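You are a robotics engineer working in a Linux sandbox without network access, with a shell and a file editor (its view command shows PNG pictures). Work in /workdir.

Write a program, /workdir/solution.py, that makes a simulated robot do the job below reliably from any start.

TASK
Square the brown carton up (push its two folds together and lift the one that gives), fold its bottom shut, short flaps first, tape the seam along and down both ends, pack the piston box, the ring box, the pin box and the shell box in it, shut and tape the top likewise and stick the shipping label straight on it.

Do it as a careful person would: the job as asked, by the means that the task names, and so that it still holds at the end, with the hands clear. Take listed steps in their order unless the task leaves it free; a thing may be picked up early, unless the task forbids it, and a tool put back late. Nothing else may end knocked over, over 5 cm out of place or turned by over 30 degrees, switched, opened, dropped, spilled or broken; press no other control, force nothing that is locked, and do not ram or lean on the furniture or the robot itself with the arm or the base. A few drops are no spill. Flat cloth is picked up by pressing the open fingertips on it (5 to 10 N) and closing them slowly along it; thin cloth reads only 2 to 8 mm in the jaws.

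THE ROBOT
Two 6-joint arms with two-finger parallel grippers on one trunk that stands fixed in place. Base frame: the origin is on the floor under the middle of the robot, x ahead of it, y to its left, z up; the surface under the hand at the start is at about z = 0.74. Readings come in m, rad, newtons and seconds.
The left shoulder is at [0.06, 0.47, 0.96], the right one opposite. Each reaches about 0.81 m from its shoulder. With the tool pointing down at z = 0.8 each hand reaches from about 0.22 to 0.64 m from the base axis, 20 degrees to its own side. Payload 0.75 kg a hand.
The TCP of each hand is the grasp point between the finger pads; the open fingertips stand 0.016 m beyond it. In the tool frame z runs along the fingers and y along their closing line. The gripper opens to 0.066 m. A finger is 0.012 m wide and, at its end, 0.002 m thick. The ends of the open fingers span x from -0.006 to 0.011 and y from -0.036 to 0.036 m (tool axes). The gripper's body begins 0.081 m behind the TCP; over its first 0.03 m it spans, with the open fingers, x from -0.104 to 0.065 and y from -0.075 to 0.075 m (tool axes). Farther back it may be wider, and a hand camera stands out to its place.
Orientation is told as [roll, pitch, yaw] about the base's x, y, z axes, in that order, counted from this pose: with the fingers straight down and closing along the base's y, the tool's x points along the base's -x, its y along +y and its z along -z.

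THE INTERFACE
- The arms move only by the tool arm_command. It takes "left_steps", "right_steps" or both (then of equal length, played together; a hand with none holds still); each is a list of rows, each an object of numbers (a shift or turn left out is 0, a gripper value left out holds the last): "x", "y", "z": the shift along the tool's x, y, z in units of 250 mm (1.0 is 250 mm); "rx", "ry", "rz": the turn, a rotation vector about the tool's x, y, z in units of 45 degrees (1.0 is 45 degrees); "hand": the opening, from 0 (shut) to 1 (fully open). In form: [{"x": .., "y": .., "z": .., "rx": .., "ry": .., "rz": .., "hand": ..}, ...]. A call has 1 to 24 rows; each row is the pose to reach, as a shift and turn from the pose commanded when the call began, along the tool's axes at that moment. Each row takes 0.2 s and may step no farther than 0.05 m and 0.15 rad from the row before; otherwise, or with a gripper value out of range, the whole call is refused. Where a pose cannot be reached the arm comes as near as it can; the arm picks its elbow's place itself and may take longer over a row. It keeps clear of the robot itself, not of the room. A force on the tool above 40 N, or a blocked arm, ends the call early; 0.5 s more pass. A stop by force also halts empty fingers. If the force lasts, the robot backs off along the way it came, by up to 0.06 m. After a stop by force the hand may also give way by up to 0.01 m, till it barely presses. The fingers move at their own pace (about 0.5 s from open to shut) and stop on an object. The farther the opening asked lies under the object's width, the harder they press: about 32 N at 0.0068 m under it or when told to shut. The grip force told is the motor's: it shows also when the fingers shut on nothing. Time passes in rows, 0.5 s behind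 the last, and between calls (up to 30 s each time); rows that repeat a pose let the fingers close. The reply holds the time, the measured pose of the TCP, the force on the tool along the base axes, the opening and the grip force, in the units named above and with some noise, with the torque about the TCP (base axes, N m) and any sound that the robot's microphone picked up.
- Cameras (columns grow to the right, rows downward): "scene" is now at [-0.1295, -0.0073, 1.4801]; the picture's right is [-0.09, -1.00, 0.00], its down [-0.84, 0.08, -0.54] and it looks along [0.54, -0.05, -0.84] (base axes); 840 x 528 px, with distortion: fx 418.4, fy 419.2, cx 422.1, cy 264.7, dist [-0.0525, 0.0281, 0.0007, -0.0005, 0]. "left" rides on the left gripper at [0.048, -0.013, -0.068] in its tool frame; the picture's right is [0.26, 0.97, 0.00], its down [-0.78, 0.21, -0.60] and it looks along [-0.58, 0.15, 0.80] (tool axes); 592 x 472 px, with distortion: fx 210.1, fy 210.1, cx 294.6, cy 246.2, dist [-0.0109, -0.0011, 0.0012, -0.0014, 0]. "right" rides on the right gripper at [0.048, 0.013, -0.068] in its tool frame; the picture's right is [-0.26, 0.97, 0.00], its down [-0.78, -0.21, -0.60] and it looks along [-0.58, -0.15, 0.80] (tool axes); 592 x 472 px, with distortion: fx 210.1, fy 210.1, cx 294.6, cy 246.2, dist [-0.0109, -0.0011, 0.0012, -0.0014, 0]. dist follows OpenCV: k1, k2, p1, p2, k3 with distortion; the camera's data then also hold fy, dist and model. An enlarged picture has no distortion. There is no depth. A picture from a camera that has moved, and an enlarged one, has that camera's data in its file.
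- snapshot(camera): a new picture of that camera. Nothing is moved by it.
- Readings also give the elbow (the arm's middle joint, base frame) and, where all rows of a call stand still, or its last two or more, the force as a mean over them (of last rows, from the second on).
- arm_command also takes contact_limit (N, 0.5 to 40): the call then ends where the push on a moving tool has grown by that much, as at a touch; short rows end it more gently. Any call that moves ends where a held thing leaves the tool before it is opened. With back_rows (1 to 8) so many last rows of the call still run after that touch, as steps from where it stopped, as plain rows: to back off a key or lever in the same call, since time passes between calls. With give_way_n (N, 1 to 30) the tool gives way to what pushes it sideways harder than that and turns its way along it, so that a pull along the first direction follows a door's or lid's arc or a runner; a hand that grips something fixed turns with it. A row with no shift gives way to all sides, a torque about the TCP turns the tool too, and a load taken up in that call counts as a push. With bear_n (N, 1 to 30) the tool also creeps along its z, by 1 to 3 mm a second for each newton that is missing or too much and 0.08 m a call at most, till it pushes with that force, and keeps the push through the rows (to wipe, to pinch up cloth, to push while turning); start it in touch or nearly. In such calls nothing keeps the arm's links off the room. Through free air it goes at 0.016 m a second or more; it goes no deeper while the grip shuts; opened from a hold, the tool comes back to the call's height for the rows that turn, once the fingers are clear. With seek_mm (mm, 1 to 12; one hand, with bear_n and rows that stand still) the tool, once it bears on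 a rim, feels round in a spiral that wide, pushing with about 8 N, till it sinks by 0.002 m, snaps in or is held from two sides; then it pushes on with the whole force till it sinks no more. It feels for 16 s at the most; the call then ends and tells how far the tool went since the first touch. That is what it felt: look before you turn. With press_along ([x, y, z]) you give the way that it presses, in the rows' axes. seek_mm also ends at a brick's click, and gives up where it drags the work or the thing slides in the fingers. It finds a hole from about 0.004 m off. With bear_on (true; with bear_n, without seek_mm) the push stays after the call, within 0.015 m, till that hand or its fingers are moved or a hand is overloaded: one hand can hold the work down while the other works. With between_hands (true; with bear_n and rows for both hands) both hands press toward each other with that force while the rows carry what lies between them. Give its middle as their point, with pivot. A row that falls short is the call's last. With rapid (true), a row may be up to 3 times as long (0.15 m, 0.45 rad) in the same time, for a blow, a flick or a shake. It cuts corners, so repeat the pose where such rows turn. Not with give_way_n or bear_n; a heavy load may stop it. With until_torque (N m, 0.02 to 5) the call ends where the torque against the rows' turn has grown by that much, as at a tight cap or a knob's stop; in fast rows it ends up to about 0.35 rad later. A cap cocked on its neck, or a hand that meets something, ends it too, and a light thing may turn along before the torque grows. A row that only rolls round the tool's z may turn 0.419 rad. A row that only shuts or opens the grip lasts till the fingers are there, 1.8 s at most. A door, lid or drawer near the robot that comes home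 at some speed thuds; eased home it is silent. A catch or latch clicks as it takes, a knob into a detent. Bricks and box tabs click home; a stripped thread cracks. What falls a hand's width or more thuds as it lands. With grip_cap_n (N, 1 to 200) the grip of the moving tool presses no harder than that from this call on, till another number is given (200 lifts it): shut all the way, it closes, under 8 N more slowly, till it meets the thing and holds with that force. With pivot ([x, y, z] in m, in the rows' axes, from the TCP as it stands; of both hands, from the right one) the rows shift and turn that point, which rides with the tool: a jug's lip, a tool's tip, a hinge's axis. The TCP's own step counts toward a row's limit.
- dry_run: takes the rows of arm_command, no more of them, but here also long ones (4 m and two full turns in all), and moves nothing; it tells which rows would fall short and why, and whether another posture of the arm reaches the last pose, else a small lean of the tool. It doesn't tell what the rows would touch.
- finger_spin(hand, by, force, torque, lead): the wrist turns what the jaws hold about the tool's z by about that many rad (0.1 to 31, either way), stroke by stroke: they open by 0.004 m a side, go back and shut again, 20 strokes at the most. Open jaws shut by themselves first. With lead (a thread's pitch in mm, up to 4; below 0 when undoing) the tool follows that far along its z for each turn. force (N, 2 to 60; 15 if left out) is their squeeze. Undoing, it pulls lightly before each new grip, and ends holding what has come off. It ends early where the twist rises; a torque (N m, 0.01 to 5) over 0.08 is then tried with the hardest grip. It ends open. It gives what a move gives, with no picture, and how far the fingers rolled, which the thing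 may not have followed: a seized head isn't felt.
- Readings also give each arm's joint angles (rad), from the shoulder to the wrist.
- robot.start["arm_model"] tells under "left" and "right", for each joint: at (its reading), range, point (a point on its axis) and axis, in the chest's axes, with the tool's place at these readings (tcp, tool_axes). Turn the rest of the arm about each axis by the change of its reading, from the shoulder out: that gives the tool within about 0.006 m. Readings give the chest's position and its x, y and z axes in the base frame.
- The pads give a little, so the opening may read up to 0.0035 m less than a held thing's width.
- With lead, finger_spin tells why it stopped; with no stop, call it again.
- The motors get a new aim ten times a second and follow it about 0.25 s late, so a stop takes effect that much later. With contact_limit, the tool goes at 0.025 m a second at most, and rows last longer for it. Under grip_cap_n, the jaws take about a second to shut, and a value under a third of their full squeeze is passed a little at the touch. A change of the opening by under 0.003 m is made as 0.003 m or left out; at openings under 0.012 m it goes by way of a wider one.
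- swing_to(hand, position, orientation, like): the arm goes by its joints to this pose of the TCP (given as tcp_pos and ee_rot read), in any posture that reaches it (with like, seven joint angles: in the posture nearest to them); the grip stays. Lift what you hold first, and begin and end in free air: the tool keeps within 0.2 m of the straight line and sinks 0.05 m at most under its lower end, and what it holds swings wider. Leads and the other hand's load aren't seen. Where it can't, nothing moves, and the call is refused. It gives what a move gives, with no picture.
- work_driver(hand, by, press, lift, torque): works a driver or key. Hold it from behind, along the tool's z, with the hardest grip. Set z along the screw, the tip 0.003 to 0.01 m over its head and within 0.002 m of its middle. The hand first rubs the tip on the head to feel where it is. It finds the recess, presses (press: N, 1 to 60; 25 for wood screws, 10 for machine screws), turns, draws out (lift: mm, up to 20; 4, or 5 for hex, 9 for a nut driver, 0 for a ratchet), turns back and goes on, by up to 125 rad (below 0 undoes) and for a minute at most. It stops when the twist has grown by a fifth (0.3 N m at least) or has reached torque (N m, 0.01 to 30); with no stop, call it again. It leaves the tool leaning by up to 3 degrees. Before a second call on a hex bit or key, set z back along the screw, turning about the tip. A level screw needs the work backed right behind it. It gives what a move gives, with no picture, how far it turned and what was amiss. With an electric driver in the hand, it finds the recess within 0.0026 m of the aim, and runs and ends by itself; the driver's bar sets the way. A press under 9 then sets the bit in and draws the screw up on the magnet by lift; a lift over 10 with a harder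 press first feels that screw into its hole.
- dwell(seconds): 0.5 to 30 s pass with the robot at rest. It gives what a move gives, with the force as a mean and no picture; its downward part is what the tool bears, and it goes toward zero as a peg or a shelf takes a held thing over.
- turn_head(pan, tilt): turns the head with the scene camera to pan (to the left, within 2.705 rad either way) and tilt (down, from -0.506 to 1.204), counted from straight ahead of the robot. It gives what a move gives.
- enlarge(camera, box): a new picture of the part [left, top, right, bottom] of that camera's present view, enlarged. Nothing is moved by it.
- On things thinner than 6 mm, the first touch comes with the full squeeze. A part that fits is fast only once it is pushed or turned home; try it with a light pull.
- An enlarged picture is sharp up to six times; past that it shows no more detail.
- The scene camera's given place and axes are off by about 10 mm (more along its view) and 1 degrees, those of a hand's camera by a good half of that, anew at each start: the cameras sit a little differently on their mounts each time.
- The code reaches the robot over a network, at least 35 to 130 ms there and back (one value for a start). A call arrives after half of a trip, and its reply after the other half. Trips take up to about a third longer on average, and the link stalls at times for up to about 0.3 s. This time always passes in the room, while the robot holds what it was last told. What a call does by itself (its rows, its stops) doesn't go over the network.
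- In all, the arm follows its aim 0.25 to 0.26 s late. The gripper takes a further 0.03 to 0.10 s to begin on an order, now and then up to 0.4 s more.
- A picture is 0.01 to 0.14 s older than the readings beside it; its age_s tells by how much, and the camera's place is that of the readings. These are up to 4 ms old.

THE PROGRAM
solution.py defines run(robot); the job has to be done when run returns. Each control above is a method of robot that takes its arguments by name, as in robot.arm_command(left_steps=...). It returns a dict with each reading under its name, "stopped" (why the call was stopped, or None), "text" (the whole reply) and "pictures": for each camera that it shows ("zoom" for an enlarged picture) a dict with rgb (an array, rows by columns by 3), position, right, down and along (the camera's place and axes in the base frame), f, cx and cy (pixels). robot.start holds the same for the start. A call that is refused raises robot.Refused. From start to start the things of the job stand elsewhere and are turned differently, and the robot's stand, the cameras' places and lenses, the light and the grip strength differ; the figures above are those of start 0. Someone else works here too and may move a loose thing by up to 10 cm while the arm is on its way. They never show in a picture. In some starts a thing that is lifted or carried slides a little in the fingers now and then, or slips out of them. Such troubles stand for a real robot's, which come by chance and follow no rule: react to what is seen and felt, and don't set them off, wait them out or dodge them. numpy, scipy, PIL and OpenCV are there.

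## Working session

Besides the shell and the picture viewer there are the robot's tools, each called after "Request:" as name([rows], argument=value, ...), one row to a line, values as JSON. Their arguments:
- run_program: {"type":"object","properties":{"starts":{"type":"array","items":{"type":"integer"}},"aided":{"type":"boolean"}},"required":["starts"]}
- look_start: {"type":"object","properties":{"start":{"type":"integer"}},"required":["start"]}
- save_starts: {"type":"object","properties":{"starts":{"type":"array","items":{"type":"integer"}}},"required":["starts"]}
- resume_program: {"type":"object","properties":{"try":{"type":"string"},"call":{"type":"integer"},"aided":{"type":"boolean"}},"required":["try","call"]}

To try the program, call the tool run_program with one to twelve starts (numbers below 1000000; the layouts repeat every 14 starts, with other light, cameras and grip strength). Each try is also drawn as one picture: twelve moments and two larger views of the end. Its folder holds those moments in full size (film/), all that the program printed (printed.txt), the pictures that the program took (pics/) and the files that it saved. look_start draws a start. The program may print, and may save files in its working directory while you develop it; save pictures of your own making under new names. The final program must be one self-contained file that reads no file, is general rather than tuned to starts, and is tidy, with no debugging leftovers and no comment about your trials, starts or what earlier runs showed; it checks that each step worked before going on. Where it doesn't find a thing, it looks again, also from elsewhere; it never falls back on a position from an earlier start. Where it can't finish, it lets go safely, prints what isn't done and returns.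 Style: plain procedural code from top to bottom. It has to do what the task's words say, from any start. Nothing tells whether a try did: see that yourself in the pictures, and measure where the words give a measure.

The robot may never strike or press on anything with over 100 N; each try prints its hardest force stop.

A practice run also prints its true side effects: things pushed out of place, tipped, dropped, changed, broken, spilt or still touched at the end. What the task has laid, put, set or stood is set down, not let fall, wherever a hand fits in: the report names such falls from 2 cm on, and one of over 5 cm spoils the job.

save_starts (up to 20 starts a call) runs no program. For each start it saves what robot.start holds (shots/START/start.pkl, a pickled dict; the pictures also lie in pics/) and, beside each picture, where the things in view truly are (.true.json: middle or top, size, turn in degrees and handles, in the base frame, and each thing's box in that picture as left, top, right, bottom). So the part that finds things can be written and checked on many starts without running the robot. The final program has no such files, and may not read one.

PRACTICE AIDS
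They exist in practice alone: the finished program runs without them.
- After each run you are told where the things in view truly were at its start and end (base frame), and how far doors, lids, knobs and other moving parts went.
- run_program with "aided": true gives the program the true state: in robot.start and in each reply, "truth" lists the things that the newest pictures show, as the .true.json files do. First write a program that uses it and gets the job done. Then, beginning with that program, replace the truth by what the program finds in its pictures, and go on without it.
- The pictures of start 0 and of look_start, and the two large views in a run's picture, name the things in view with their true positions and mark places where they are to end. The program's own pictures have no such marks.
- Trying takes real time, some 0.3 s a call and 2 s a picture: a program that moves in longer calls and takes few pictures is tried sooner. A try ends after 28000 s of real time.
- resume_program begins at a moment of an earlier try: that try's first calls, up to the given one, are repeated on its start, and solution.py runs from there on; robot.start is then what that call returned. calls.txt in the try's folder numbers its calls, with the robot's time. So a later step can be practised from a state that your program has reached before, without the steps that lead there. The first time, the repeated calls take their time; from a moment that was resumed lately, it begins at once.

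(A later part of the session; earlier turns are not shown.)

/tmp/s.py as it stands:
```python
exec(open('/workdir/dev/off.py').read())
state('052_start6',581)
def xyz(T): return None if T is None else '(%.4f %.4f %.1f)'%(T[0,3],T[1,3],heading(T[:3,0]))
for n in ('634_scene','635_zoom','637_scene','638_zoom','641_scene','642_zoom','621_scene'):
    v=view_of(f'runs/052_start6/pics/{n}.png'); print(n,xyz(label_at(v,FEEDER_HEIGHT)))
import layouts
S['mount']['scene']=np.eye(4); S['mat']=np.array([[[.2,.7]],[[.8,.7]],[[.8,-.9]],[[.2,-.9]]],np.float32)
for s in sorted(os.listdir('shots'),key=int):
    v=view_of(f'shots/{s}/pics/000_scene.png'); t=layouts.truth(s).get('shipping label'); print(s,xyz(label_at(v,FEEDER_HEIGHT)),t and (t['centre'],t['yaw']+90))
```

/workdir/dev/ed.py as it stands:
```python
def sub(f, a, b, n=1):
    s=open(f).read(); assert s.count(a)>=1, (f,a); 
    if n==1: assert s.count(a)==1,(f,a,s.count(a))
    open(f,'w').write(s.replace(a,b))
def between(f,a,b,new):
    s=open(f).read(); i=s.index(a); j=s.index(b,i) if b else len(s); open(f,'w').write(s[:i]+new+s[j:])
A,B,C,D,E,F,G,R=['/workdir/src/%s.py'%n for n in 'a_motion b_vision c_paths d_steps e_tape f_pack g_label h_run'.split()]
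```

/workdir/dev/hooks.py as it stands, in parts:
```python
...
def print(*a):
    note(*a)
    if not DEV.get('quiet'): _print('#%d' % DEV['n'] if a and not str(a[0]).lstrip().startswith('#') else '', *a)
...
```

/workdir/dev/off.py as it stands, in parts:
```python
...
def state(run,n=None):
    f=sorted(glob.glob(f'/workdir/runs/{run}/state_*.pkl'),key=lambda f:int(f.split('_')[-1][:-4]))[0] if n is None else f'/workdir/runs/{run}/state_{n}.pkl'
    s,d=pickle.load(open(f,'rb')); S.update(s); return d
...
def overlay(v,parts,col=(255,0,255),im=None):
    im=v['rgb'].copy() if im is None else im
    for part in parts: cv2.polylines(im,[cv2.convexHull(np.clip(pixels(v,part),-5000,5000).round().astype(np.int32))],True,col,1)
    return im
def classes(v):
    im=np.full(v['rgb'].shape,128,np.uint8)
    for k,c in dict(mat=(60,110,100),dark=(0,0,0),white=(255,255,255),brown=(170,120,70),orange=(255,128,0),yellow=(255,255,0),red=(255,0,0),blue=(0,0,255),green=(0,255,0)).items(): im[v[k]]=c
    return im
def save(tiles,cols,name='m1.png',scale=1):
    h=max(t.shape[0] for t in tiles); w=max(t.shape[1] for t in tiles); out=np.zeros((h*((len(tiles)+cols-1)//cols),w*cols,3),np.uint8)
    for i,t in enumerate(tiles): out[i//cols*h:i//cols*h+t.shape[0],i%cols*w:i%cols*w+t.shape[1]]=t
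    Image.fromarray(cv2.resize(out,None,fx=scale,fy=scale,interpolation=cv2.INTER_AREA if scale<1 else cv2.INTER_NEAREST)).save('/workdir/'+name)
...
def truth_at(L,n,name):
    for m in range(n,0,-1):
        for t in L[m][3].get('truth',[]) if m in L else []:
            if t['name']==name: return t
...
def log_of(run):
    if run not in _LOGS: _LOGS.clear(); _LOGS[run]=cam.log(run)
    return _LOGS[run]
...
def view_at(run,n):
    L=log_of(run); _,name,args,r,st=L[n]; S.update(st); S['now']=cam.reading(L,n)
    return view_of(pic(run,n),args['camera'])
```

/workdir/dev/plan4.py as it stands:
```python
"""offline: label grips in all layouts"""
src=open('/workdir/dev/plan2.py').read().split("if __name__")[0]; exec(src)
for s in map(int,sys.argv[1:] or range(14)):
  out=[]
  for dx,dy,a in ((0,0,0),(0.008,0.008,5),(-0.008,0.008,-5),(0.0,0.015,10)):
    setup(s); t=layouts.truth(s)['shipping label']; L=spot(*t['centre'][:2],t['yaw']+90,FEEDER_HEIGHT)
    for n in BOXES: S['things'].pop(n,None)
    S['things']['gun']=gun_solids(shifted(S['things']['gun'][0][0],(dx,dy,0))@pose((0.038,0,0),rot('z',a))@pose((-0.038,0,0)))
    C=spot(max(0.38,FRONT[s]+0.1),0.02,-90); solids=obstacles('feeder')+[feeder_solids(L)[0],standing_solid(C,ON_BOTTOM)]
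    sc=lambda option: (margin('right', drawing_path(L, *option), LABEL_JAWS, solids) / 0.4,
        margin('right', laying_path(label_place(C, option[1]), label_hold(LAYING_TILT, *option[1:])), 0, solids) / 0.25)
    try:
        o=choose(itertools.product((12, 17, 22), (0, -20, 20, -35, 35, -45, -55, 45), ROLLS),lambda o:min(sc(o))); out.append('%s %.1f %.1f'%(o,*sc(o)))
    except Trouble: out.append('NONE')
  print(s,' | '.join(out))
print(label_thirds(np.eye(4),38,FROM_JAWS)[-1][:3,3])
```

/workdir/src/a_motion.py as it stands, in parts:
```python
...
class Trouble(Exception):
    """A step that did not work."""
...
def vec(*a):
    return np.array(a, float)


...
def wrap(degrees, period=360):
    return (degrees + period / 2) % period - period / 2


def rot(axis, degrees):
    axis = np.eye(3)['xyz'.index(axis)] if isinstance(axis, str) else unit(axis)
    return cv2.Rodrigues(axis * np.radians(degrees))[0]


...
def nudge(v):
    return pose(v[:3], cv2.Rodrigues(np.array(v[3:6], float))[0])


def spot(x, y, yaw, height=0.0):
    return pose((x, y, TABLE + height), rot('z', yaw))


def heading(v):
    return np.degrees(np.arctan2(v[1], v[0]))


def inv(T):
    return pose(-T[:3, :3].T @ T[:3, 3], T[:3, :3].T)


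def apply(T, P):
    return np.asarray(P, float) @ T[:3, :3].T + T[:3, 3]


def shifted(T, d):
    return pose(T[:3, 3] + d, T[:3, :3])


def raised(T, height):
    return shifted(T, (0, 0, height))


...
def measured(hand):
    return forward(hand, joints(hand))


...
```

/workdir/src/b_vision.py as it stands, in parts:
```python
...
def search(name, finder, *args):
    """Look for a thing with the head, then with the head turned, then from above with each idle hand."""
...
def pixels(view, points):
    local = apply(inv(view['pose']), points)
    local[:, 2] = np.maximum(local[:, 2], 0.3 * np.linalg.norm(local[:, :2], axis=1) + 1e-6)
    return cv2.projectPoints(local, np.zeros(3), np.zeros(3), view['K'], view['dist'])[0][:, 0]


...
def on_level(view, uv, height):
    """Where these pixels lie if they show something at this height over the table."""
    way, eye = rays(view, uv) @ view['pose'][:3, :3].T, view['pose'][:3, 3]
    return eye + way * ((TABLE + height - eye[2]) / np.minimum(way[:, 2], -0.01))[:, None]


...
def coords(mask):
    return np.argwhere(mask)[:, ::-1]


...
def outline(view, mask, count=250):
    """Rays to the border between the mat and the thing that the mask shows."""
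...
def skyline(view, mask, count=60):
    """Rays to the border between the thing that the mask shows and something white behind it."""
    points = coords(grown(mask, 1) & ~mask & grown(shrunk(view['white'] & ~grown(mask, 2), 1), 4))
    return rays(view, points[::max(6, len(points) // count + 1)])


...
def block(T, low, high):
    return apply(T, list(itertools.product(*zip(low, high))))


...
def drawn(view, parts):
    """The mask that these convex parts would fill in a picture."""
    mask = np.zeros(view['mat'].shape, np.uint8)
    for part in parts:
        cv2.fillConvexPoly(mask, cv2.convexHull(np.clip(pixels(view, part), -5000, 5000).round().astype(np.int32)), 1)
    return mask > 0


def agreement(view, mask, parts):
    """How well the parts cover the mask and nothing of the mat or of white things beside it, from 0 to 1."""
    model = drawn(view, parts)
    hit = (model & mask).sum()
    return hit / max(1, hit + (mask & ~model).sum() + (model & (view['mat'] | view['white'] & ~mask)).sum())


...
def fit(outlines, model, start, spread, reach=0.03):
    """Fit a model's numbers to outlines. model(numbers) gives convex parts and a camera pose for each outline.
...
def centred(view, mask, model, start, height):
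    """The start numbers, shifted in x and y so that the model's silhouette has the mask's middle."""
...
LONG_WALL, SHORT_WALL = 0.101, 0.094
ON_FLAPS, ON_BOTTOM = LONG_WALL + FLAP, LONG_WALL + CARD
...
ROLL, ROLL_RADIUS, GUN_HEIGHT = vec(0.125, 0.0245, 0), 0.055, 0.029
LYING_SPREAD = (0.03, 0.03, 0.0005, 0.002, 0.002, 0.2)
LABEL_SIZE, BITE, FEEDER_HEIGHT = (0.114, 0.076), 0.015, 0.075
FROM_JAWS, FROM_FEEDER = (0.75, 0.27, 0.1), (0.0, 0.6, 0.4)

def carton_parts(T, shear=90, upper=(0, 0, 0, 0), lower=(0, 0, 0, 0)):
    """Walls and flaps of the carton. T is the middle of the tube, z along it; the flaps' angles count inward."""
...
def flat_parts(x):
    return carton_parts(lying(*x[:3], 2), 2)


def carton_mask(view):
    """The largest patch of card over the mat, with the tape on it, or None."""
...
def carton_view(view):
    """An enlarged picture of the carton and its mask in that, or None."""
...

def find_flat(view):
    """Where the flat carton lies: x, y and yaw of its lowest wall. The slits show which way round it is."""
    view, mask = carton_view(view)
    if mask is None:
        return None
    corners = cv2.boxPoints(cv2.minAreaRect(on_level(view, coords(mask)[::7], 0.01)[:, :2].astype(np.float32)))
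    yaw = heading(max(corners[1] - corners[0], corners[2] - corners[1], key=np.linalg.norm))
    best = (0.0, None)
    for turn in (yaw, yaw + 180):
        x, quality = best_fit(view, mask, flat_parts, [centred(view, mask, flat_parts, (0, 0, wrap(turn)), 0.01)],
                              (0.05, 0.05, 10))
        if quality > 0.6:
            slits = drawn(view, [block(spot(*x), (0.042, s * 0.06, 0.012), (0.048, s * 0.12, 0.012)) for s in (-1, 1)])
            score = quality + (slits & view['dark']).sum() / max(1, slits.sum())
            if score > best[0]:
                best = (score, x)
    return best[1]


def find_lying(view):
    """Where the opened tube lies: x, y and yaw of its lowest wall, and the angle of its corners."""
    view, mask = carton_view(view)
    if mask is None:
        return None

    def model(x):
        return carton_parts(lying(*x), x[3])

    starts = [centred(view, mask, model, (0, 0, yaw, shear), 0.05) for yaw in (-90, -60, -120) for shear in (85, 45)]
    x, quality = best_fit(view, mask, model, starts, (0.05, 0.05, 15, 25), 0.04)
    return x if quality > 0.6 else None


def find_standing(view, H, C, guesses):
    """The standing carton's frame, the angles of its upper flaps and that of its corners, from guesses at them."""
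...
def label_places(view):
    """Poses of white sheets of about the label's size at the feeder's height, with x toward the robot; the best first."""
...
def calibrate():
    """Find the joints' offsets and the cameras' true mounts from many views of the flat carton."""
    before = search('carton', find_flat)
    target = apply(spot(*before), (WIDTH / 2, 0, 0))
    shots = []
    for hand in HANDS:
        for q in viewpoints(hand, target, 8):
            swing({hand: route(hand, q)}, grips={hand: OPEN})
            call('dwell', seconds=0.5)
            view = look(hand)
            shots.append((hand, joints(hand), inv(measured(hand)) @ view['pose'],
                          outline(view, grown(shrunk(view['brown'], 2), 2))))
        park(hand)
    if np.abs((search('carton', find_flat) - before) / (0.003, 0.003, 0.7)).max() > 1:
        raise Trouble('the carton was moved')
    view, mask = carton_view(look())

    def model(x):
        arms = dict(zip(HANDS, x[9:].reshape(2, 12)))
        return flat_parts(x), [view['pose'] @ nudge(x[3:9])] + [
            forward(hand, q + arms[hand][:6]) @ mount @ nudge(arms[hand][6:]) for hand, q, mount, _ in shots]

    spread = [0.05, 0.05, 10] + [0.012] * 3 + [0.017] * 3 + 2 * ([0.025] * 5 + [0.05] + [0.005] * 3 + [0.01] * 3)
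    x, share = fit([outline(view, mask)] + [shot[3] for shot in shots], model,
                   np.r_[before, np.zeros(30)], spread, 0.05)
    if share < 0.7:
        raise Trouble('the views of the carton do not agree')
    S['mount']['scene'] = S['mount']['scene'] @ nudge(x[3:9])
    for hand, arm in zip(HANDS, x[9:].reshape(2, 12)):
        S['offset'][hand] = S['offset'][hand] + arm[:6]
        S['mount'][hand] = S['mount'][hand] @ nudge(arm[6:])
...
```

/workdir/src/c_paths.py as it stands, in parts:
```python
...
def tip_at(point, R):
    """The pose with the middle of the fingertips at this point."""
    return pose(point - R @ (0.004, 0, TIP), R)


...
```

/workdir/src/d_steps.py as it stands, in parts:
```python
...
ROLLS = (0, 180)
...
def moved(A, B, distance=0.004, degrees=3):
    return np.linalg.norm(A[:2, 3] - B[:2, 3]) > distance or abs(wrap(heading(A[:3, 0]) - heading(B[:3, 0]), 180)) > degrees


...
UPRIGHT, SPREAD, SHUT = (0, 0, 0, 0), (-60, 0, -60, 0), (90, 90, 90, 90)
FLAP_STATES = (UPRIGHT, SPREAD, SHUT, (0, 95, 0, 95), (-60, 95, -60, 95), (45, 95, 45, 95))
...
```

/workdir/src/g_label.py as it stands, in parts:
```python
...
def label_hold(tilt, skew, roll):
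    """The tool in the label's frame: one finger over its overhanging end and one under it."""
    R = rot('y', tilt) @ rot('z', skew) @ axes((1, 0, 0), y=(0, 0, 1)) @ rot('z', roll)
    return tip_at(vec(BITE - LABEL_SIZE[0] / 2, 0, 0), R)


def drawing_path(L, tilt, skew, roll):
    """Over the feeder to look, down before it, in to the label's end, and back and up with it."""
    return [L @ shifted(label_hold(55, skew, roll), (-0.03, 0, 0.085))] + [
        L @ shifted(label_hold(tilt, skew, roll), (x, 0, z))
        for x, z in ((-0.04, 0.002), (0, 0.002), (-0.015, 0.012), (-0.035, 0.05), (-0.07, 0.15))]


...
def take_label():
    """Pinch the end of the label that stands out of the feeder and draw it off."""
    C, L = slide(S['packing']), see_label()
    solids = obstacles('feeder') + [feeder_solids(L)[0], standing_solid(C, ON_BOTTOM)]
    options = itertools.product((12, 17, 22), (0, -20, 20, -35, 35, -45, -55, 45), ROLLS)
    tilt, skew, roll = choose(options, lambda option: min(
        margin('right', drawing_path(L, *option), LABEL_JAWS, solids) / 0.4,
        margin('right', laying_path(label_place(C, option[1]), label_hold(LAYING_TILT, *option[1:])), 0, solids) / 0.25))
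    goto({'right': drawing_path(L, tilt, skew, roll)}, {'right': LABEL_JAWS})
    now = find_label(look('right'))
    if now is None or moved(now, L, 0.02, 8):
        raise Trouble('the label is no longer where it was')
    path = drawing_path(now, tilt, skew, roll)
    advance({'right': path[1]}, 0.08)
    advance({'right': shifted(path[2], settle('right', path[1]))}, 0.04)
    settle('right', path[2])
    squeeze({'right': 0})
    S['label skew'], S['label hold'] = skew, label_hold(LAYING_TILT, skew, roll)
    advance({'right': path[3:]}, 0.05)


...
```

```bash
cd /workdir && cat dev/off.py && head -c 1500 runs/062_start24/calls.txt && ls runs/062_start24/pics | head -30
```

```text
import sys,glob,time,pickle,os; sys.path.insert(0,'/workdir/dev')
import cam
from PIL import Image
for f in sorted(glob.glob('/workdir/src/*.py')): exec(compile(open(f).read(),f,'exec'))
np.set_printoptions(precision=3, suppress=True, linewidth=200)
S['mat tint']={}
def state(run,n=None):
    f=sorted(glob.glob(f'/workdir/runs/{run}/state_*.pkl'),key=lambda f:int(f.split('_')[-1][:-4]))[0] if n is None else f'/workdir/runs/{run}/state_{n}.pkl'
    s,d=pickle.load(open(f,'rb')); S.update(s); return d
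def pics(run,kind): return sorted(glob.glob(f'/workdir/runs/{run}/pics/*_{kind}.png'),key=lambda f:int(os.path.basename(f).split('_')[0]))
def view_of(f,camera='scene'):
    p=cam.load(f); v=digest(p,camera); v['rgb']=p['rgb']; return v
def overlay(v,parts,col=(255,0,255),im=None):
    im=v['rgb'].copy() if im is None else im
    for part in parts: cv2.polylines(im,[cv2.convexHull(np.clip(pixels(v,part),-5000,5000).round().astype(np.int32))],True,col,1)
    return im
def classes(v):
    im=np.full(v['rgb'].shape,128,np.uint8)
    for k,c in dict(mat=(60,110,100),dark=(0,0,0),white=(255,255,255),brown=(170,120,70),orange=(255,128,0),yellow=(255,255,0),red=(255,0,0),blue=(0,0,255),green=(0,255,0)).items(): im[v[k]]=c
    return im
def save(tiles,cols,name='m1.png',scale=1):
    h=max(t.shape[0] for t in tiles); w=max(t.shape[1] for t in tiles); out=np.zeros((h*((len(tiles)+cols-1)//cols),w*cols,3),np.uint8)
    for i,t in enumerate(tiles): out[i//cols*h:i//cols*h+t.shape[0],i%cols*w:i%cols*w+t.shape[1]]=t
    Image.fromarray(cv2.resize(out,None,fx=scale,fy=scale,interpolation=cv2.INTER_AREA if scale<1 else cv2.INTER_NEAREST)).save('/workdir/'+name)
def pic_at(run,n):
    """the picture file that call n took"""
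    L=cam.log(run); kind=lambda e:'zoom' if e[1]=='enlarge' else e[2]['camera'] if e[1]=='snapshot' else None
    k=kind(L[n]); lines=open(f'/workdir/runs/{run}/calls.txt').read().split('\n'); first=min(L)
    if k=='zoom': return pics(run,'zoom')[sum(1 for m in L if m<n and L[m][1]=='enlarge')]
    pose0=None
    for f in pics(run,k):
        p=cam.load(f)
    return None
def zooms(run):
    L=cam.log(run); return dict(zip([n for n in sorted(L) if L[n][1]=='enlarge'],pics(run,'zoom')))
def truth_at(L,n,name):
    for m in range(n,0,-1):
        for t in L[m][3].get('truth',[]) if m in L else []:
            if t['name']==name: return t
_LOGS={}
def log_of(run):
    if run not in _LOGS: _LOGS.clear(); _LOGS[run]=cam.log(run)
    return _LOGS[run]
def pic(run,n):
    L=log_of(run); calls=[m for m in sorted(L) if L[m][1] in ('snapshot','enlarge')]
    return [f for f in pics(run,'*') if not os.path.basename(f).startswith('000')][-len(calls):][calls.index(n)]
def view_at(run,n):
    L=log_of(run); _,name,args,r,st=L[n]; S.update(st); S['now']=cam.reading(L,n)
    return view_of(pic(run,n),args['camera'])
1 1.2 s turn_head
2 2.0 s swing_to
3 2.8 s swing_to
4 5.2 s arm_command
5 5.3 s snapshot
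6 5.5 s snapshot
7 5.6 s enlarge
8 7.2 s turn_head
9 7.3 s snapshot
10 7.4 s enlarge
11 9.0 s turn_head
12 10.3 s turn_head
13 10.3 s snapshot
14 10.5 s enlarge
15 12.1 s turn_head
16 17.5 s arm_command
17 19.1 s arm_command
18 19.1 s snapshot
19 19.2 s enlarge
20 21.5 s arm_command
21 25.4 s arm_command
22 26.4 s dwell
23 26.5 s snapshot
24 31.9 s arm_command
25 34.4 s arm_command
26 35.5 s dwell
27 35.5 s snapshot
28 39.0 s arm_command
29 40.0 s dwell
30 40.1 s snapshot
31 45.0 s arm_command
32 46.0 s dwell
33 46.1 s snapshot
34 51.6 s arm_command
35 55.7 s arm_command
36 56.8 s dwell
37 56.8 s snapshot
38 60.7 s arm_command
39 61.7 s dwell
40 61.8 s snapshot
41 67.3 s arm_command
42 71.6 s arm_command
43 72.7 s dwell
44 72.8 s snapshot
45 78.2 s arm_command
46 83.6 s arm_command
47 84.4 s arm_command
48 85.4 s dwell
49 85.5 s snapshot
50 87.9 s arm_command
51 91.0 s arm_command
52 92.1 s dwell
53 92.2 s snapshot
54 97.6 s arm_command
55 98.5 s arm_command
56 99.6 s dwell
57 99.6 s snapshot
58 103.3 s arm_command
59 104.3 s dwell
60 104.4 s snapshot
61 109.9 s arm_command
62 112.1 s arm_command
63 113.2 s dwell
64 113.2 s snapshot
65 116.7 s arm_command
66 117.8 s dwell
67 117.8 s snapshot
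68 123.3 s arm_command
69 126.4 s arm_command
70 127.5 s dwell
71 127.6 s snapshot
72 131.2 s arm_command
73 132.3 s dwell
74 132.3 s snapshot
75 137.9 s arm_command
76 142.5 s arm_command
77 143.5 s 000_left.json
000_left.png
000_right.json
000_right.png
000_scene.json
000_scene.png
006_scene.json
006_scene.png
007_scene.json
007_scene.png
008_zoom.json
008_zoom.png
010_scene.json
010_scene.png
011_zoom.json
011_zoom.png
014_scene.json
014_scene.png
015_zoom.json
015_zoom.png
020_left.json
020_left.png
021_zoom.json
021_zoom.png
026_left.json
026_left.png
031_left.json
031_left.png
035_left.json
035_left.png
```

View /workdir/runs/062_start24/film.png

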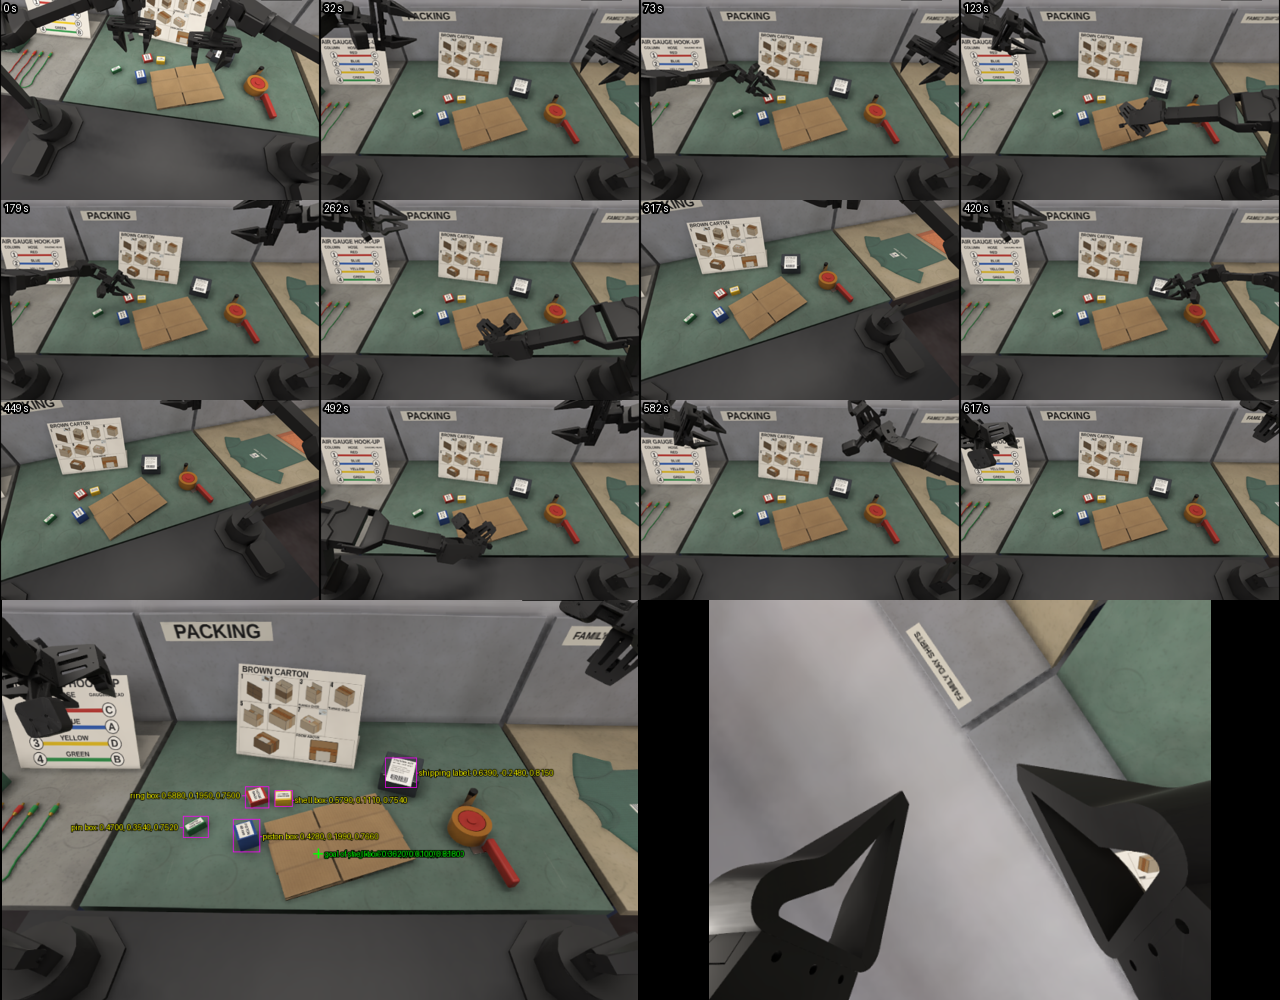

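```bash
cd /workdir && cat > dev/t1.py <<'EOF'
exec(open('/workdir/dev/off.py').read())
run='062_start24'; state(run); L=log_of(run); tiles=[]
for n in (6,9,13):
    v=view_at(run,n); z=view_at(run,n+1); m=carton_mask(z)
    corners = cv2.boxPoints(cv2.minAreaRect(on_level(z, coords(m)[::7], 0.01)[:, :2].astype(np.float32)))
    yaw = heading(max(corners[1] - corners[0], corners[2] - corners[1], key=np.linalg.norm))
    for turn in (yaw,yaw+180):
        d = np.vstack([outline(z, m), skyline(z, m)])
        x,share=fit([d], lambda x:(flat_parts(x),[z['pose']]), centred(z, m, flat_parts, (0, 0, wrap(turn)), 0.01),(0.05,0.05,10),0.02)
        print(n,x,share,agreement(z,m,flat_parts(x)))
    tiles+=[overlay(z,flat_parts(x)),classes(z)]
save(tiles,2,scale=0.6)
EOF
python3 dev/t1.py
```

```text
6 [  0.429   0.034 -69.04 ] 0.42105263157894735 0.9570886445460738
6 [  0.487  -0.106 113.137] 0.35964912280701755 0.9436251882804528
9 [  0.425   0.032 -69.097] 0.37344398340248963 0.9587681315078405
9 [  0.483  -0.107 112.762] 0.36099585062240663 0.9460244613749915
13 [  0.431   0.028 -71.313] 0.41228070175438597 0.9549519149654125
13 [  0.478  -0.114 109.754] 0.47368421052631576 0.9397664117922433
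```

```bash
cd /workdir && python3 - <<'EOF'
exec(open('/workdir/dev/ed.py').read())
between(B,"def find_flat(view):","def find_lying(view):",'''def find_flat(view, doubt=0.01):
    """Where the flat carton lies: x, y and yaw of its lowest wall. The slits show which way round it is.

    The doubt is 1 as long as the camera has not been calibrated."""
    view, mask = carton_view(view)
    if mask is None:
        return None

    def as_seen(x, parts):
        return [apply(view['pose'] @ inv(view['pose'] @ nudge(x[3:])), part) for part in parts]

    corners = cv2.boxPoints(cv2.minAreaRect(on_level(view, coords(mask)[::7], 0.01)[:, :2].astype(np.float32)))
    yaw = heading(max(corners[1] - corners[0], corners[2] - corners[1], key=np.linalg.norm))
    best = (0.0, None)
    for turn in (yaw, yaw + 180):
        start = np.r_[centred(view, mask, flat_parts, (0, 0, wrap(turn)), 0.01), np.zeros(6)]
        x, quality = best_fit(view, mask, lambda x: as_seen(x, flat_parts(x)), [start], np.r_[0.05, 0.05, 10, doubt * HEAD_SPREAD])
        if quality > 0.6:
            slits = [block(spot(*x[:3]), (0.042, s * 0.06, 0.012), (0.048, s * 0.12, 0.012)) for s in (-1, 1)]
            slits = drawn(view, as_seen(x, slits))
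            score = quality + (slits & view['dark']).sum() / max(1, slits.sum())
            if score > best[0]:
                best = (score, x[:3])
    return best[1]


''')
sub(B,"LYING_SPREAD = (0.03, 0.03, 0.0005, 0.002, 0.002, 0.2)\n","LYING_SPREAD = (0.03, 0.03, 0.0005, 0.002, 0.002, 0.2)\nHEAD_SPREAD = np.repeat((0.012, 0.017), 3)\n")
sub(B,"before = search('carton', find_flat)","before = search('carton', find_flat, 1)")
sub(B,"(search('carton', find_flat) - before)","(search('carton', find_flat, 1) - before)")
sub(B,"spread = [0.05, 0.05, 10] + [0.012] * 3 + [0.017] * 3 + 2 *","spread = [0.05, 0.05, 10, *HEAD_SPREAD] + 2 *")
EOF
cat dev/ed.py
cat > dev/t1.py <<'EOF'
exec(open('/workdir/dev/off.py').read())
for run in sorted(os.listdir('runs')):
    if run[:3] not in ('056','057','058','062'): continue
    state(run); L=log_of(run)
    ns=[n for n in sorted(L) if L[n][1]=='enlarge' and L[n][2]['camera']=='scene' and n<100 and np.allclose(L[n][4]['mount']['scene'],np.eye(4)) and abs(L[n-1][3].get('head pan, tilt',[0])[0])<0.05][:3]
    out=[]
    t=truth_at(L,ns[0],'brown carton')
    for n in ns:
        z=view_at(run,n); carton_view=lambda v:(z,carton_mask(z))
        _bf=best_fit; qs=[]
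        def best_fit(*a):
            r=_bf(*a); qs.append(round(r[1],2)); return r
        x=find_flat(z,1); best_fit=_bf
        out.append('%d %s %s'%(n,x,np.array(qs)))
    print(run,t and (t['centre'][:2],t['yaw']),' | '.join(out))
EOF
python3 dev/t1.py
```

```text
def sub(f, a, b, n=1):
    s=open(f).read(); assert s.count(a)>=1, (f,a); 
    if n==1: assert s.count(a)==1,(f,a,s.count(a))
    open(f,'w').write(s.replace(a,b))
def between(f,a,b,new):
    s=open(f).read(); i=s.index(a); j=s.index(b,i) if b else len(s); open(f,'w').write(s[:i]+new+s[j:])
A,B,C,D,E,F,G,R=['/workdir/src/%s.py'%n for n in 'a_motion b_vision c_paths d_steps e_tape f_pack g_label h_run'.split()]
056_start0 ([0.442, -0.021], -109.0) 7 [   0.431   -0.032 -109.965] [0.99 1.  ] | 70 [   0.431   -0.032 -109.979] [0.99 1.  ] | 72 [   0.431   -0.031 -109.978] [0.99 1.  ]
056_start3 ([0.331, -0.148], -105.0) 7 [   0.336   -0.143 -104.086] [0.99 1.  ] | 70 [   0.337   -0.143 -104.075] [0.99 1.  ] | 72 [   0.337   -0.143 -104.077] [0.99 1.  ]
056_start5 ([0.355, -0.126], -3.0) 7 [ 0.347 -0.12  -2.695] [1.   0.98] | 69 [ 0.347 -0.12  -2.696] [1.   0.99] | 71 [ 0.347 -0.12  -2.686] [1.   0.97]
056_start6 ([0.415, 0.035], -90.0) 7 [  0.409   0.032 -89.249] [1.   0.99] | 68 [  0.409   0.032 -89.254] [1. 1.] | 70 [  0.409   0.032 -89.267] [1.   0.98]
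057_start0 ([0.442, -0.021], -109.0) 7 [   0.431   -0.032 -109.974] [0.99 1.  ] | 69 [   0.431   -0.032 -109.969] [0.99 1.  ] | 72 [   0.432   -0.035 -109.97 ] [0.99 1.  ]
057_start1 ([0.426, -0.011], -74.0) 7 [  0.424  -0.008 -74.834] [0.96 0.95] | 69 [  0.423  -0.007 -74.889] [0.97 0.94] | 71 [  0.424  -0.009 -74.801] [0.98 0.97]
057_start2 ([0.452, -0.059], -87.0) 7 [  0.451  -0.054 -86.657] [0.99 0.98] | 68 [  0.451  -0.054 -86.663] [1.   0.99] | 70 [  0.451  -0.054 -86.661] [1.   0.99]
057_start3 ([0.331, -0.148], -105.0) 7 [   0.336   -0.143 -104.082] [0.98 1.  ] | 70 [   0.336   -0.143 -104.075] [0.98 1.  ] | 72 [   0.336   -0.143 -104.079] [0.97 1.  ]
057_start4 ([0.428, -0.101], -78.0) 7 [  0.426  -0.095 -77.908] [0.99 0.98] | 67 [  0.426  -0.096 -77.86 ] [0.98 0.98] | 69 [  0.426  -0.096 -77.851] [0.98 0.98]
057_start5 ([0.355, -0.126], -3.0) 7 [ 0.347 -0.12  -2.699] [1.   0.98] | 70 [ 0.347 -0.12  -2.694] [1.   0.99] | 72 [ 0.347 -0.12  -2.707] [1.   0.97]
057_start7 ([0.416, 0.003], -96.0) 7 [  0.408  -0.    -96.251] [0.99 0.99] | 10 [  0.412  -0.003 -96.273] [0.98 0.99] | 73 [  0.407  -0.    -96.226] [0.98 1.  ]
057_start8 ([0.416, -0.106], -83.0) 7 [  0.414  -0.094 -82.171] [0.98 0.97] | 67 [  0.413  -0.094 -82.155] [0.99 0.98] | 69 [  0.413  -0.094 -82.176] [0.99 0.98]
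058_start10 ([0.404, 0.024], -71.0) 7 [  0.419   0.034 -71.283] [0.98 0.98] | 70 [  0.418   0.033 -71.304] [0.98 0.97] | 72 [  0.418   0.033 -71.217] [0.98 0.98]
058_start11 ([0.443, 0.142], -83.0) 7 [  0.419   0.136 -83.149] [1.   0.99] | 72 [  0.42    0.136 -83.14 ] [1.   0.99] | 74 [  0.42    0.136 -83.14 ] [1.   0.97]
058_start12 ([0.461, 0.123], -72.0) 7 [  0.449   0.119 -71.787] [0.92 0.95] | 69 [  0.448   0.119 -71.809] [0.95 0.96] | 71 [  0.448   0.118 -71.772] [0.94 0.95]
058_start13 ([0.415, 0.085], -90.0) 7 [  0.403   0.094 -89.25 ] [0.99 0.99] | 67 [  0.403   0.094 -89.234] [1.   0.98] | 69 [  0.403   0.094 -89.254] [0.99 0.98]
058_start15 ([0.426, -0.011], -74.0) 7 [  0.43   -0.015 -74.203] [0.97 0.97] | 68 [  0.43   -0.017 -74.126] [0.98 0.97] | 70 [  0.43   -0.016 -74.148] [0.96 0.96]
058_start17 ([0.331, -0.148], -105.0) 7 [   0.334   -0.147 -104.037] [0.99 1.  ] | 70 [   0.334   -0.146 -104.064] [0.99 1.  ] | 72 [   0.334   -0.146 -104.052] [0.99 1.  ]
058_start22 ([0.416, -0.106], -83.0) 7 [  0.416  -0.098 -82.478] [0.99 0.97] | 67 [  0.416  -0.098 -82.459] [0.98 0.96] | 69 [  0.416  -0.098 -82.491] [0.99 0.98]
058_start9 ([0.449, 0.121], -97.0) 7 [  0.451   0.113 -97.777] [0.99 1.  ] | 10 [  0.451   0.113 -97.684] [0.99 0.97] | 75 [  0.451   0.114 -97.782] [1.   0.99]
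062_start14 ([0.442, -0.022], -109.0) 7 [   0.433   -0.023 -108.748] [0.98 1.  ] | 69 [   0.433   -0.023 -108.778] [0.99 1.  ] | 71 [   0.433   -0.023 -108.741] [0.98 0.99]
062_start21 ([0.416, 0.003], -96.0) 7 [  0.434   0.006 -95.737] [0.99 1.  ] | 70 [  0.434   0.006 -95.735] [0.99 1.  ] | 72 [  0.434   0.006 -95.73 ] [0.99 0.99]
062_start23 ([0.449, 0.121], -97.0) 7 [  0.439   0.118 -96.327] [0.99 1.  ] | 70 [  0.44    0.119 -96.325] [0.98 0.99] | 72 [  0.439   0.118 -96.32 ] [0.99 0.99]
062_start24 ([0.404, 0.024], -71.0) 7 [  0.403   0.03  -71.339] [0.96 0.97] | 10 [  0.4     0.028 -71.337] [0.99 0.98] | 14 [  0.407   0.029 -71.368] [0.92 0.97]
062_start25 ([0.443, 0.142], -83.0) 7 [  0.439   0.151 -82.751] [1.   0.98] | 70 [  0.439   0.151 -82.759] [1.   0.98] | 72 [  0.439   0.151 -82.77 ] [1.   0.98]
062_start26 ([0.461, 0.123], -72.0) 7 [  0.472   0.121 -72.311] [0.94 0.97] | 68 [  0.472   0.119 -72.202] [0.97 0.98] | 70 [  0.472   0.119 -72.208] [0.96 0.98]
062_start27 ([0.415, 0.085], -90.0) 7 [  0.415   0.084 -89.637] [1. 1.] | 10 [  0.418   0.084 -89.612] [1.   0.99] | 14 [  0.414   0.085 -89.591] [0.99 0.98]
062_start29 ([0.426, -0.011], -74.0) 7 [  0.411  -0.001 -74.489] [0.96 0.96] | 68 [  0.411  -0.001 -74.553] [0.97 0.96] | 70 [  0.411  -0.001 -74.495] [0.96 0.95]
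```

```bash
cd /workdir && python3 - <<'EOF'
exec(open('/workdir/dev/ed.py').read())
sub(B,"/ (0.003, 0.003, 0.7))","/ (0.005, 0.005, 1))")
EOF
cat > dev/t1.py <<'EOF'
exec(open('/workdir/dev/off.py').read())
run='062_start14'; state(run); L=log_of(run); tiles=[]
for n in range(545,569): print(n,L[n][1],L[n][2].get('camera',''))
ns=[n for n in range(545,569) if L[n][1] in('snapshot','enlarge') and L[n][2]['camera']=='right'][:2]
for n in ns:
    v=view_at(run,n); print(n,[ (P[:3,3],heading(P[:3,0])) for P in label_places(v)], v['pose'][:3,3])
    tiles+=[v['rgb'],classes(v)]
save(tiles,2)
EOF
python3 dev/t1.py
```

```text
545 snapshot scene
546 enlarge scene
547 arm_command 
548 arm_command 
549 arm_command 
550 arm_command 
551 arm_command 
552 arm_command 
553 snapshot scene
554 enlarge scene
555 snapshot scene
556 enlarge scene
557 arm_command 
558 snapshot right
559 arm_command 
560 arm_command 
561 snapshot scene
562 enlarge scene
563 snapshot scene
564 enlarge scene
565 arm_command 
566 snapshot right
567 enlarge right
568 arm_command 
558 [] [ 0.626 -0.322  0.919]
566 [(array([ 0.705, -0.409,  0.815]), np.float64(164.68543243408203))] [ 0.626 -0.321  0.92 ]
```

View /workdir/m1.png

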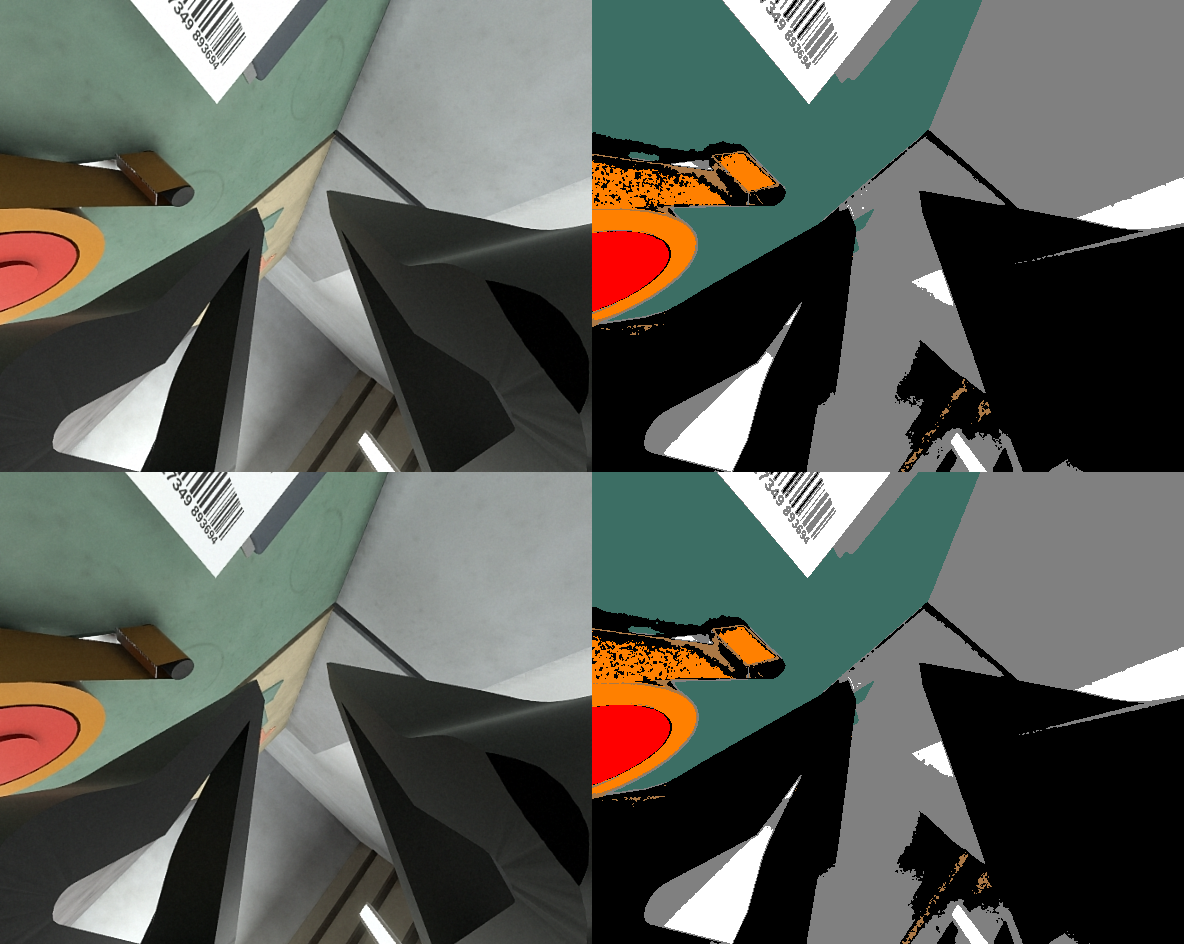

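```bash
cd /workdir && python3 - <<'EOF'
exec(open('/workdir/dev/ed.py').read())
sub(G,"""    return [L @ shifted(label_hold(55, skew, roll), (-0.03, 0, 0.085))] + [
        L @ shifted""","""    R = rot('z', skew) @ label_hold(55, 0, roll)[:3, :3]
    return [L @ tip_at(vec(-0.015, 0, 0) - 0.105 * R[:, 2], R)] + [
        L @ shifted""")
EOF
cat > dev/t1.py <<'EOF'
exec(open('/workdir/dev/off.py').read())
run='062_start14'; state(run); L=log_of(run); v=view_at(run,558); mount=inv(measured('right'))@v['pose']
for skew in (0,-20,20,-35,35,-45,-55,45):
  for roll in ROLLS:
    T=drawing_path(np.eye(4),12,skew,roll)[0]; w=dict(v,pose=T@mount)
    print(skew,roll,pixels(w,block(np.eye(4),(-0.057,-0.038,0),(0.057,0.038,0))[::2]).round().astype(int).tolist())
EOF
python3 dev/t1.py; python3 dev/plan4.py
```

```text
0 0 [[268, 213], [229, 110], [361, 162], [354, 69]]
0 180 [[336, 75], [350, 193], [223, 113], [254, 190]]
-20 0 [[287, 216], [226, 143], [365, 131], [334, 37]]
-20 180 [[310, 58], [362, 172], [230, 145], [272, 209]]
20 0 [[250, 200], [243, 81], [352, 189], [364, 104]]
20 180 [[356, 103], [335, 205], [223, 77], [239, 166]]
-35 0 [[301, 214], [230, 167], [364, 105], [312, 18]]
-35 180 [[289, 55], [365, 151], [239, 166], [287, 219]]
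35 0 [[238, 185], [258, 66], [341, 206], [365, 129]]
35 180 [[364, 128], [322, 209], [229, 49], [230, 146]]
-45 0 [[309, 211], [236, 180], [360, 88], [295, 10]]
-45 180 [[277, 58], [365, 135], [246, 178], [297, 225]]
-55 0 [[317, 206], [243, 192], [354, 71], [275, 6]]
-55 180 [[267, 64], [361, 119], [253, 189], [308, 229]]
45 0 [[232, 173], [270, 60], [333, 217], [364, 146]]
45 180 [[365, 145], [314, 210], [238, 32], [226, 130]]
0 (12, -45, 0) 1.3 1.8 | (12, -55, 0) 1.2 1.3 | (12, -45, 0) 1.3 1.8 | (12, -55, 180) 1.0 0.2
1 (12, -20, 0) 1.5 3.5 | (12, -35, 0) 1.1 2.7 | (12, -20, 0) 1.6 3.5 | (12, -55, 0) 1.2 1.3
2 (12, 0, 0) 1.9 3.7 | (12, 0, 0) 1.9 3.7 | (12, 0, 0) 1.9 3.7 | (12, 0, 0) 1.9 3.7
3 (12, 0, 0) 1.9 3.7 | (12, 0, 0) 1.9 3.7 | (12, 0, 0) 1.9 3.7 | (12, 0, 0) 1.9 3.7
4 (12, 0, 0) 1.9 3.7 | (12, 0, 0) 1.9 3.7 | (12, 0, 0) 1.9 3.7 | (12, 0, 0) 1.9 3.7
5 (12, 0, 180) 1.3 3.7 | (12, 0, 180) 1.3 3.7 | (12, 0, 180) 1.3 3.7 | (12, 0, 180) 1.3 3.7
6 (12, -20, 0) 1.6 3.5 | (12, -20, 0) 1.6 3.5 | (12, -20, 0) 1.6 3.5 | (12, -20, 0) 1.6 3.5
7 (12, -20, 0) 1.6 3.5 | (12, -20, 0) 1.6 3.5 | (12, -20, 0) 1.6 3.5 | (12, -20, 0) 1.6 3.5
8 (12, 0, 0) 1.9 3.7 | (12, 0, 0) 1.9 3.7 | (12, 0, 0) 1.9 3.7 | (12, 0, 0) 1.9 3.7
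9 (12, -35, 0) 1.4 2.7 | (12, -35, 180) 1.3 2.4 | (12, -35, 0) 1.4 2.7 | (12, -35, 0) 1.4 2.7
10 (12, 0, 0) 1.9 3.7 | (12, 0, 0) 1.9 3.7 | (12, 0, 0) 1.9 3.7 | (12, 0, 0) 1.9 3.7
11 (12, 0, 0) 1.9 3.7 | (17, 0, 0) 1.7 3.7 | (12, 0, 0) 1.9 3.7 | (22, -20, 0) 2.1 3.5
12 (12, -20, 0) 1.6 3.5 | (22, -35, 0) 1.0 2.7 | (12, -20, 0) 1.6 3.5 | (22, -35, 0) 1.0 2.7
13 (12, 0, 0) 1.9 3.7 | (12, 0, 180) 1.6 3.7 | (12, 0, 0) 1.9 3.7 | (12, -20, 0) 1.6 3.5
[ 0.036  0.    -0.06 ]
```

```bash
cd /workdir && python3 - <<'EOF'
exec(open('/workdir/dev/ed.py').read())
sub(G,"0.105 * R[:, 2]","0.115 * R[:, 2]")
sub(G,"""    if now is None or moved(now, L, 0.02, 8):
        raise Trouble('the label is no longer where it was')
    path = drawing_path(now, tilt, skew, roll)""","""    if now is not None and moved(now, L, 0.02, 8):
        raise Trouble('the label is no longer where it was')
    path = drawing_path(L if now is None else now, tilt, skew, roll)""")
EOF
grep MARK runs/062_start29/notes.txt | tail -3; grep MARK runs/062_start21/notes.txt | tail -3
cat > dev/t1.py <<'EOF'
exec(open('/workdir/dev/off.py').read())
tiles=[]
for run,ns in (('062_start29',(616,619)),('062_start21',(562,565))):
  state(run); L=log_of(run)
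  for n in ns:
    z=view_at(run,n); carton_view=lambda v:(z,carton_mask(z)); t=truth_at(L,n,'brown carton')
    C=spot(0.38,0.02,-91)
    r=find_standing(z,ON_BOTTOM,C,[SHUT,*FLAP_STATES]); print(n,t['centre'],t['yaw'],r and (r[0][:3,3],heading(r[0][:3,0]),r[1],r[2]))
    tiles+=[overlay(z,carton_parts(raised(r[0],ON_BOTTOM-LONG_WALL/2),r[2],r[1],[90]*4)),classes(z)]
save(tiles,4,scale=0.45)
EOF
python3 dev/t1.py
```

```text
MARK 501 shut_and_tape  t=853
MARK 590 tidy_gun  t=1052
MARK 592 lay_label  t=1052
MARK 535 tidy_gun  t=944
MARK 537 lay_label  t=944
MARK 597 check_label  t=1058
616 [0.46, 0.018, 0.792] -92.0 (array([0.377, 0.018, 0.74 ]), np.float64(-91.41701572544818), array([89.949, 89.978, 89.953, 89.978]), np.float64(91.66984791515084))
619 [0.46, 0.018, 0.792] -92.0 (array([0.364, 0.019, 0.74 ]), np.float64(-99.39079783347307), array([98.502, 89.977, 95.779, 84.102]), np.float64(99.21612569496853))
562 [0.453, 0.021, 0.792] -92.0 (array([0.376, 0.019, 0.74 ]), np.float64(-92.16373031308873), array([89.916, 89.964, 89.922, 89.964]), np.float64(92.3086534299561))
565 [0.453, 0.021, 0.792] -92.0 (array([0.369, 0.018, 0.74 ]), np.float64(-97.23744589547701), array([90.421, 89.977, 89.659, 85.846]), np.float64(97.1766186492007))
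```

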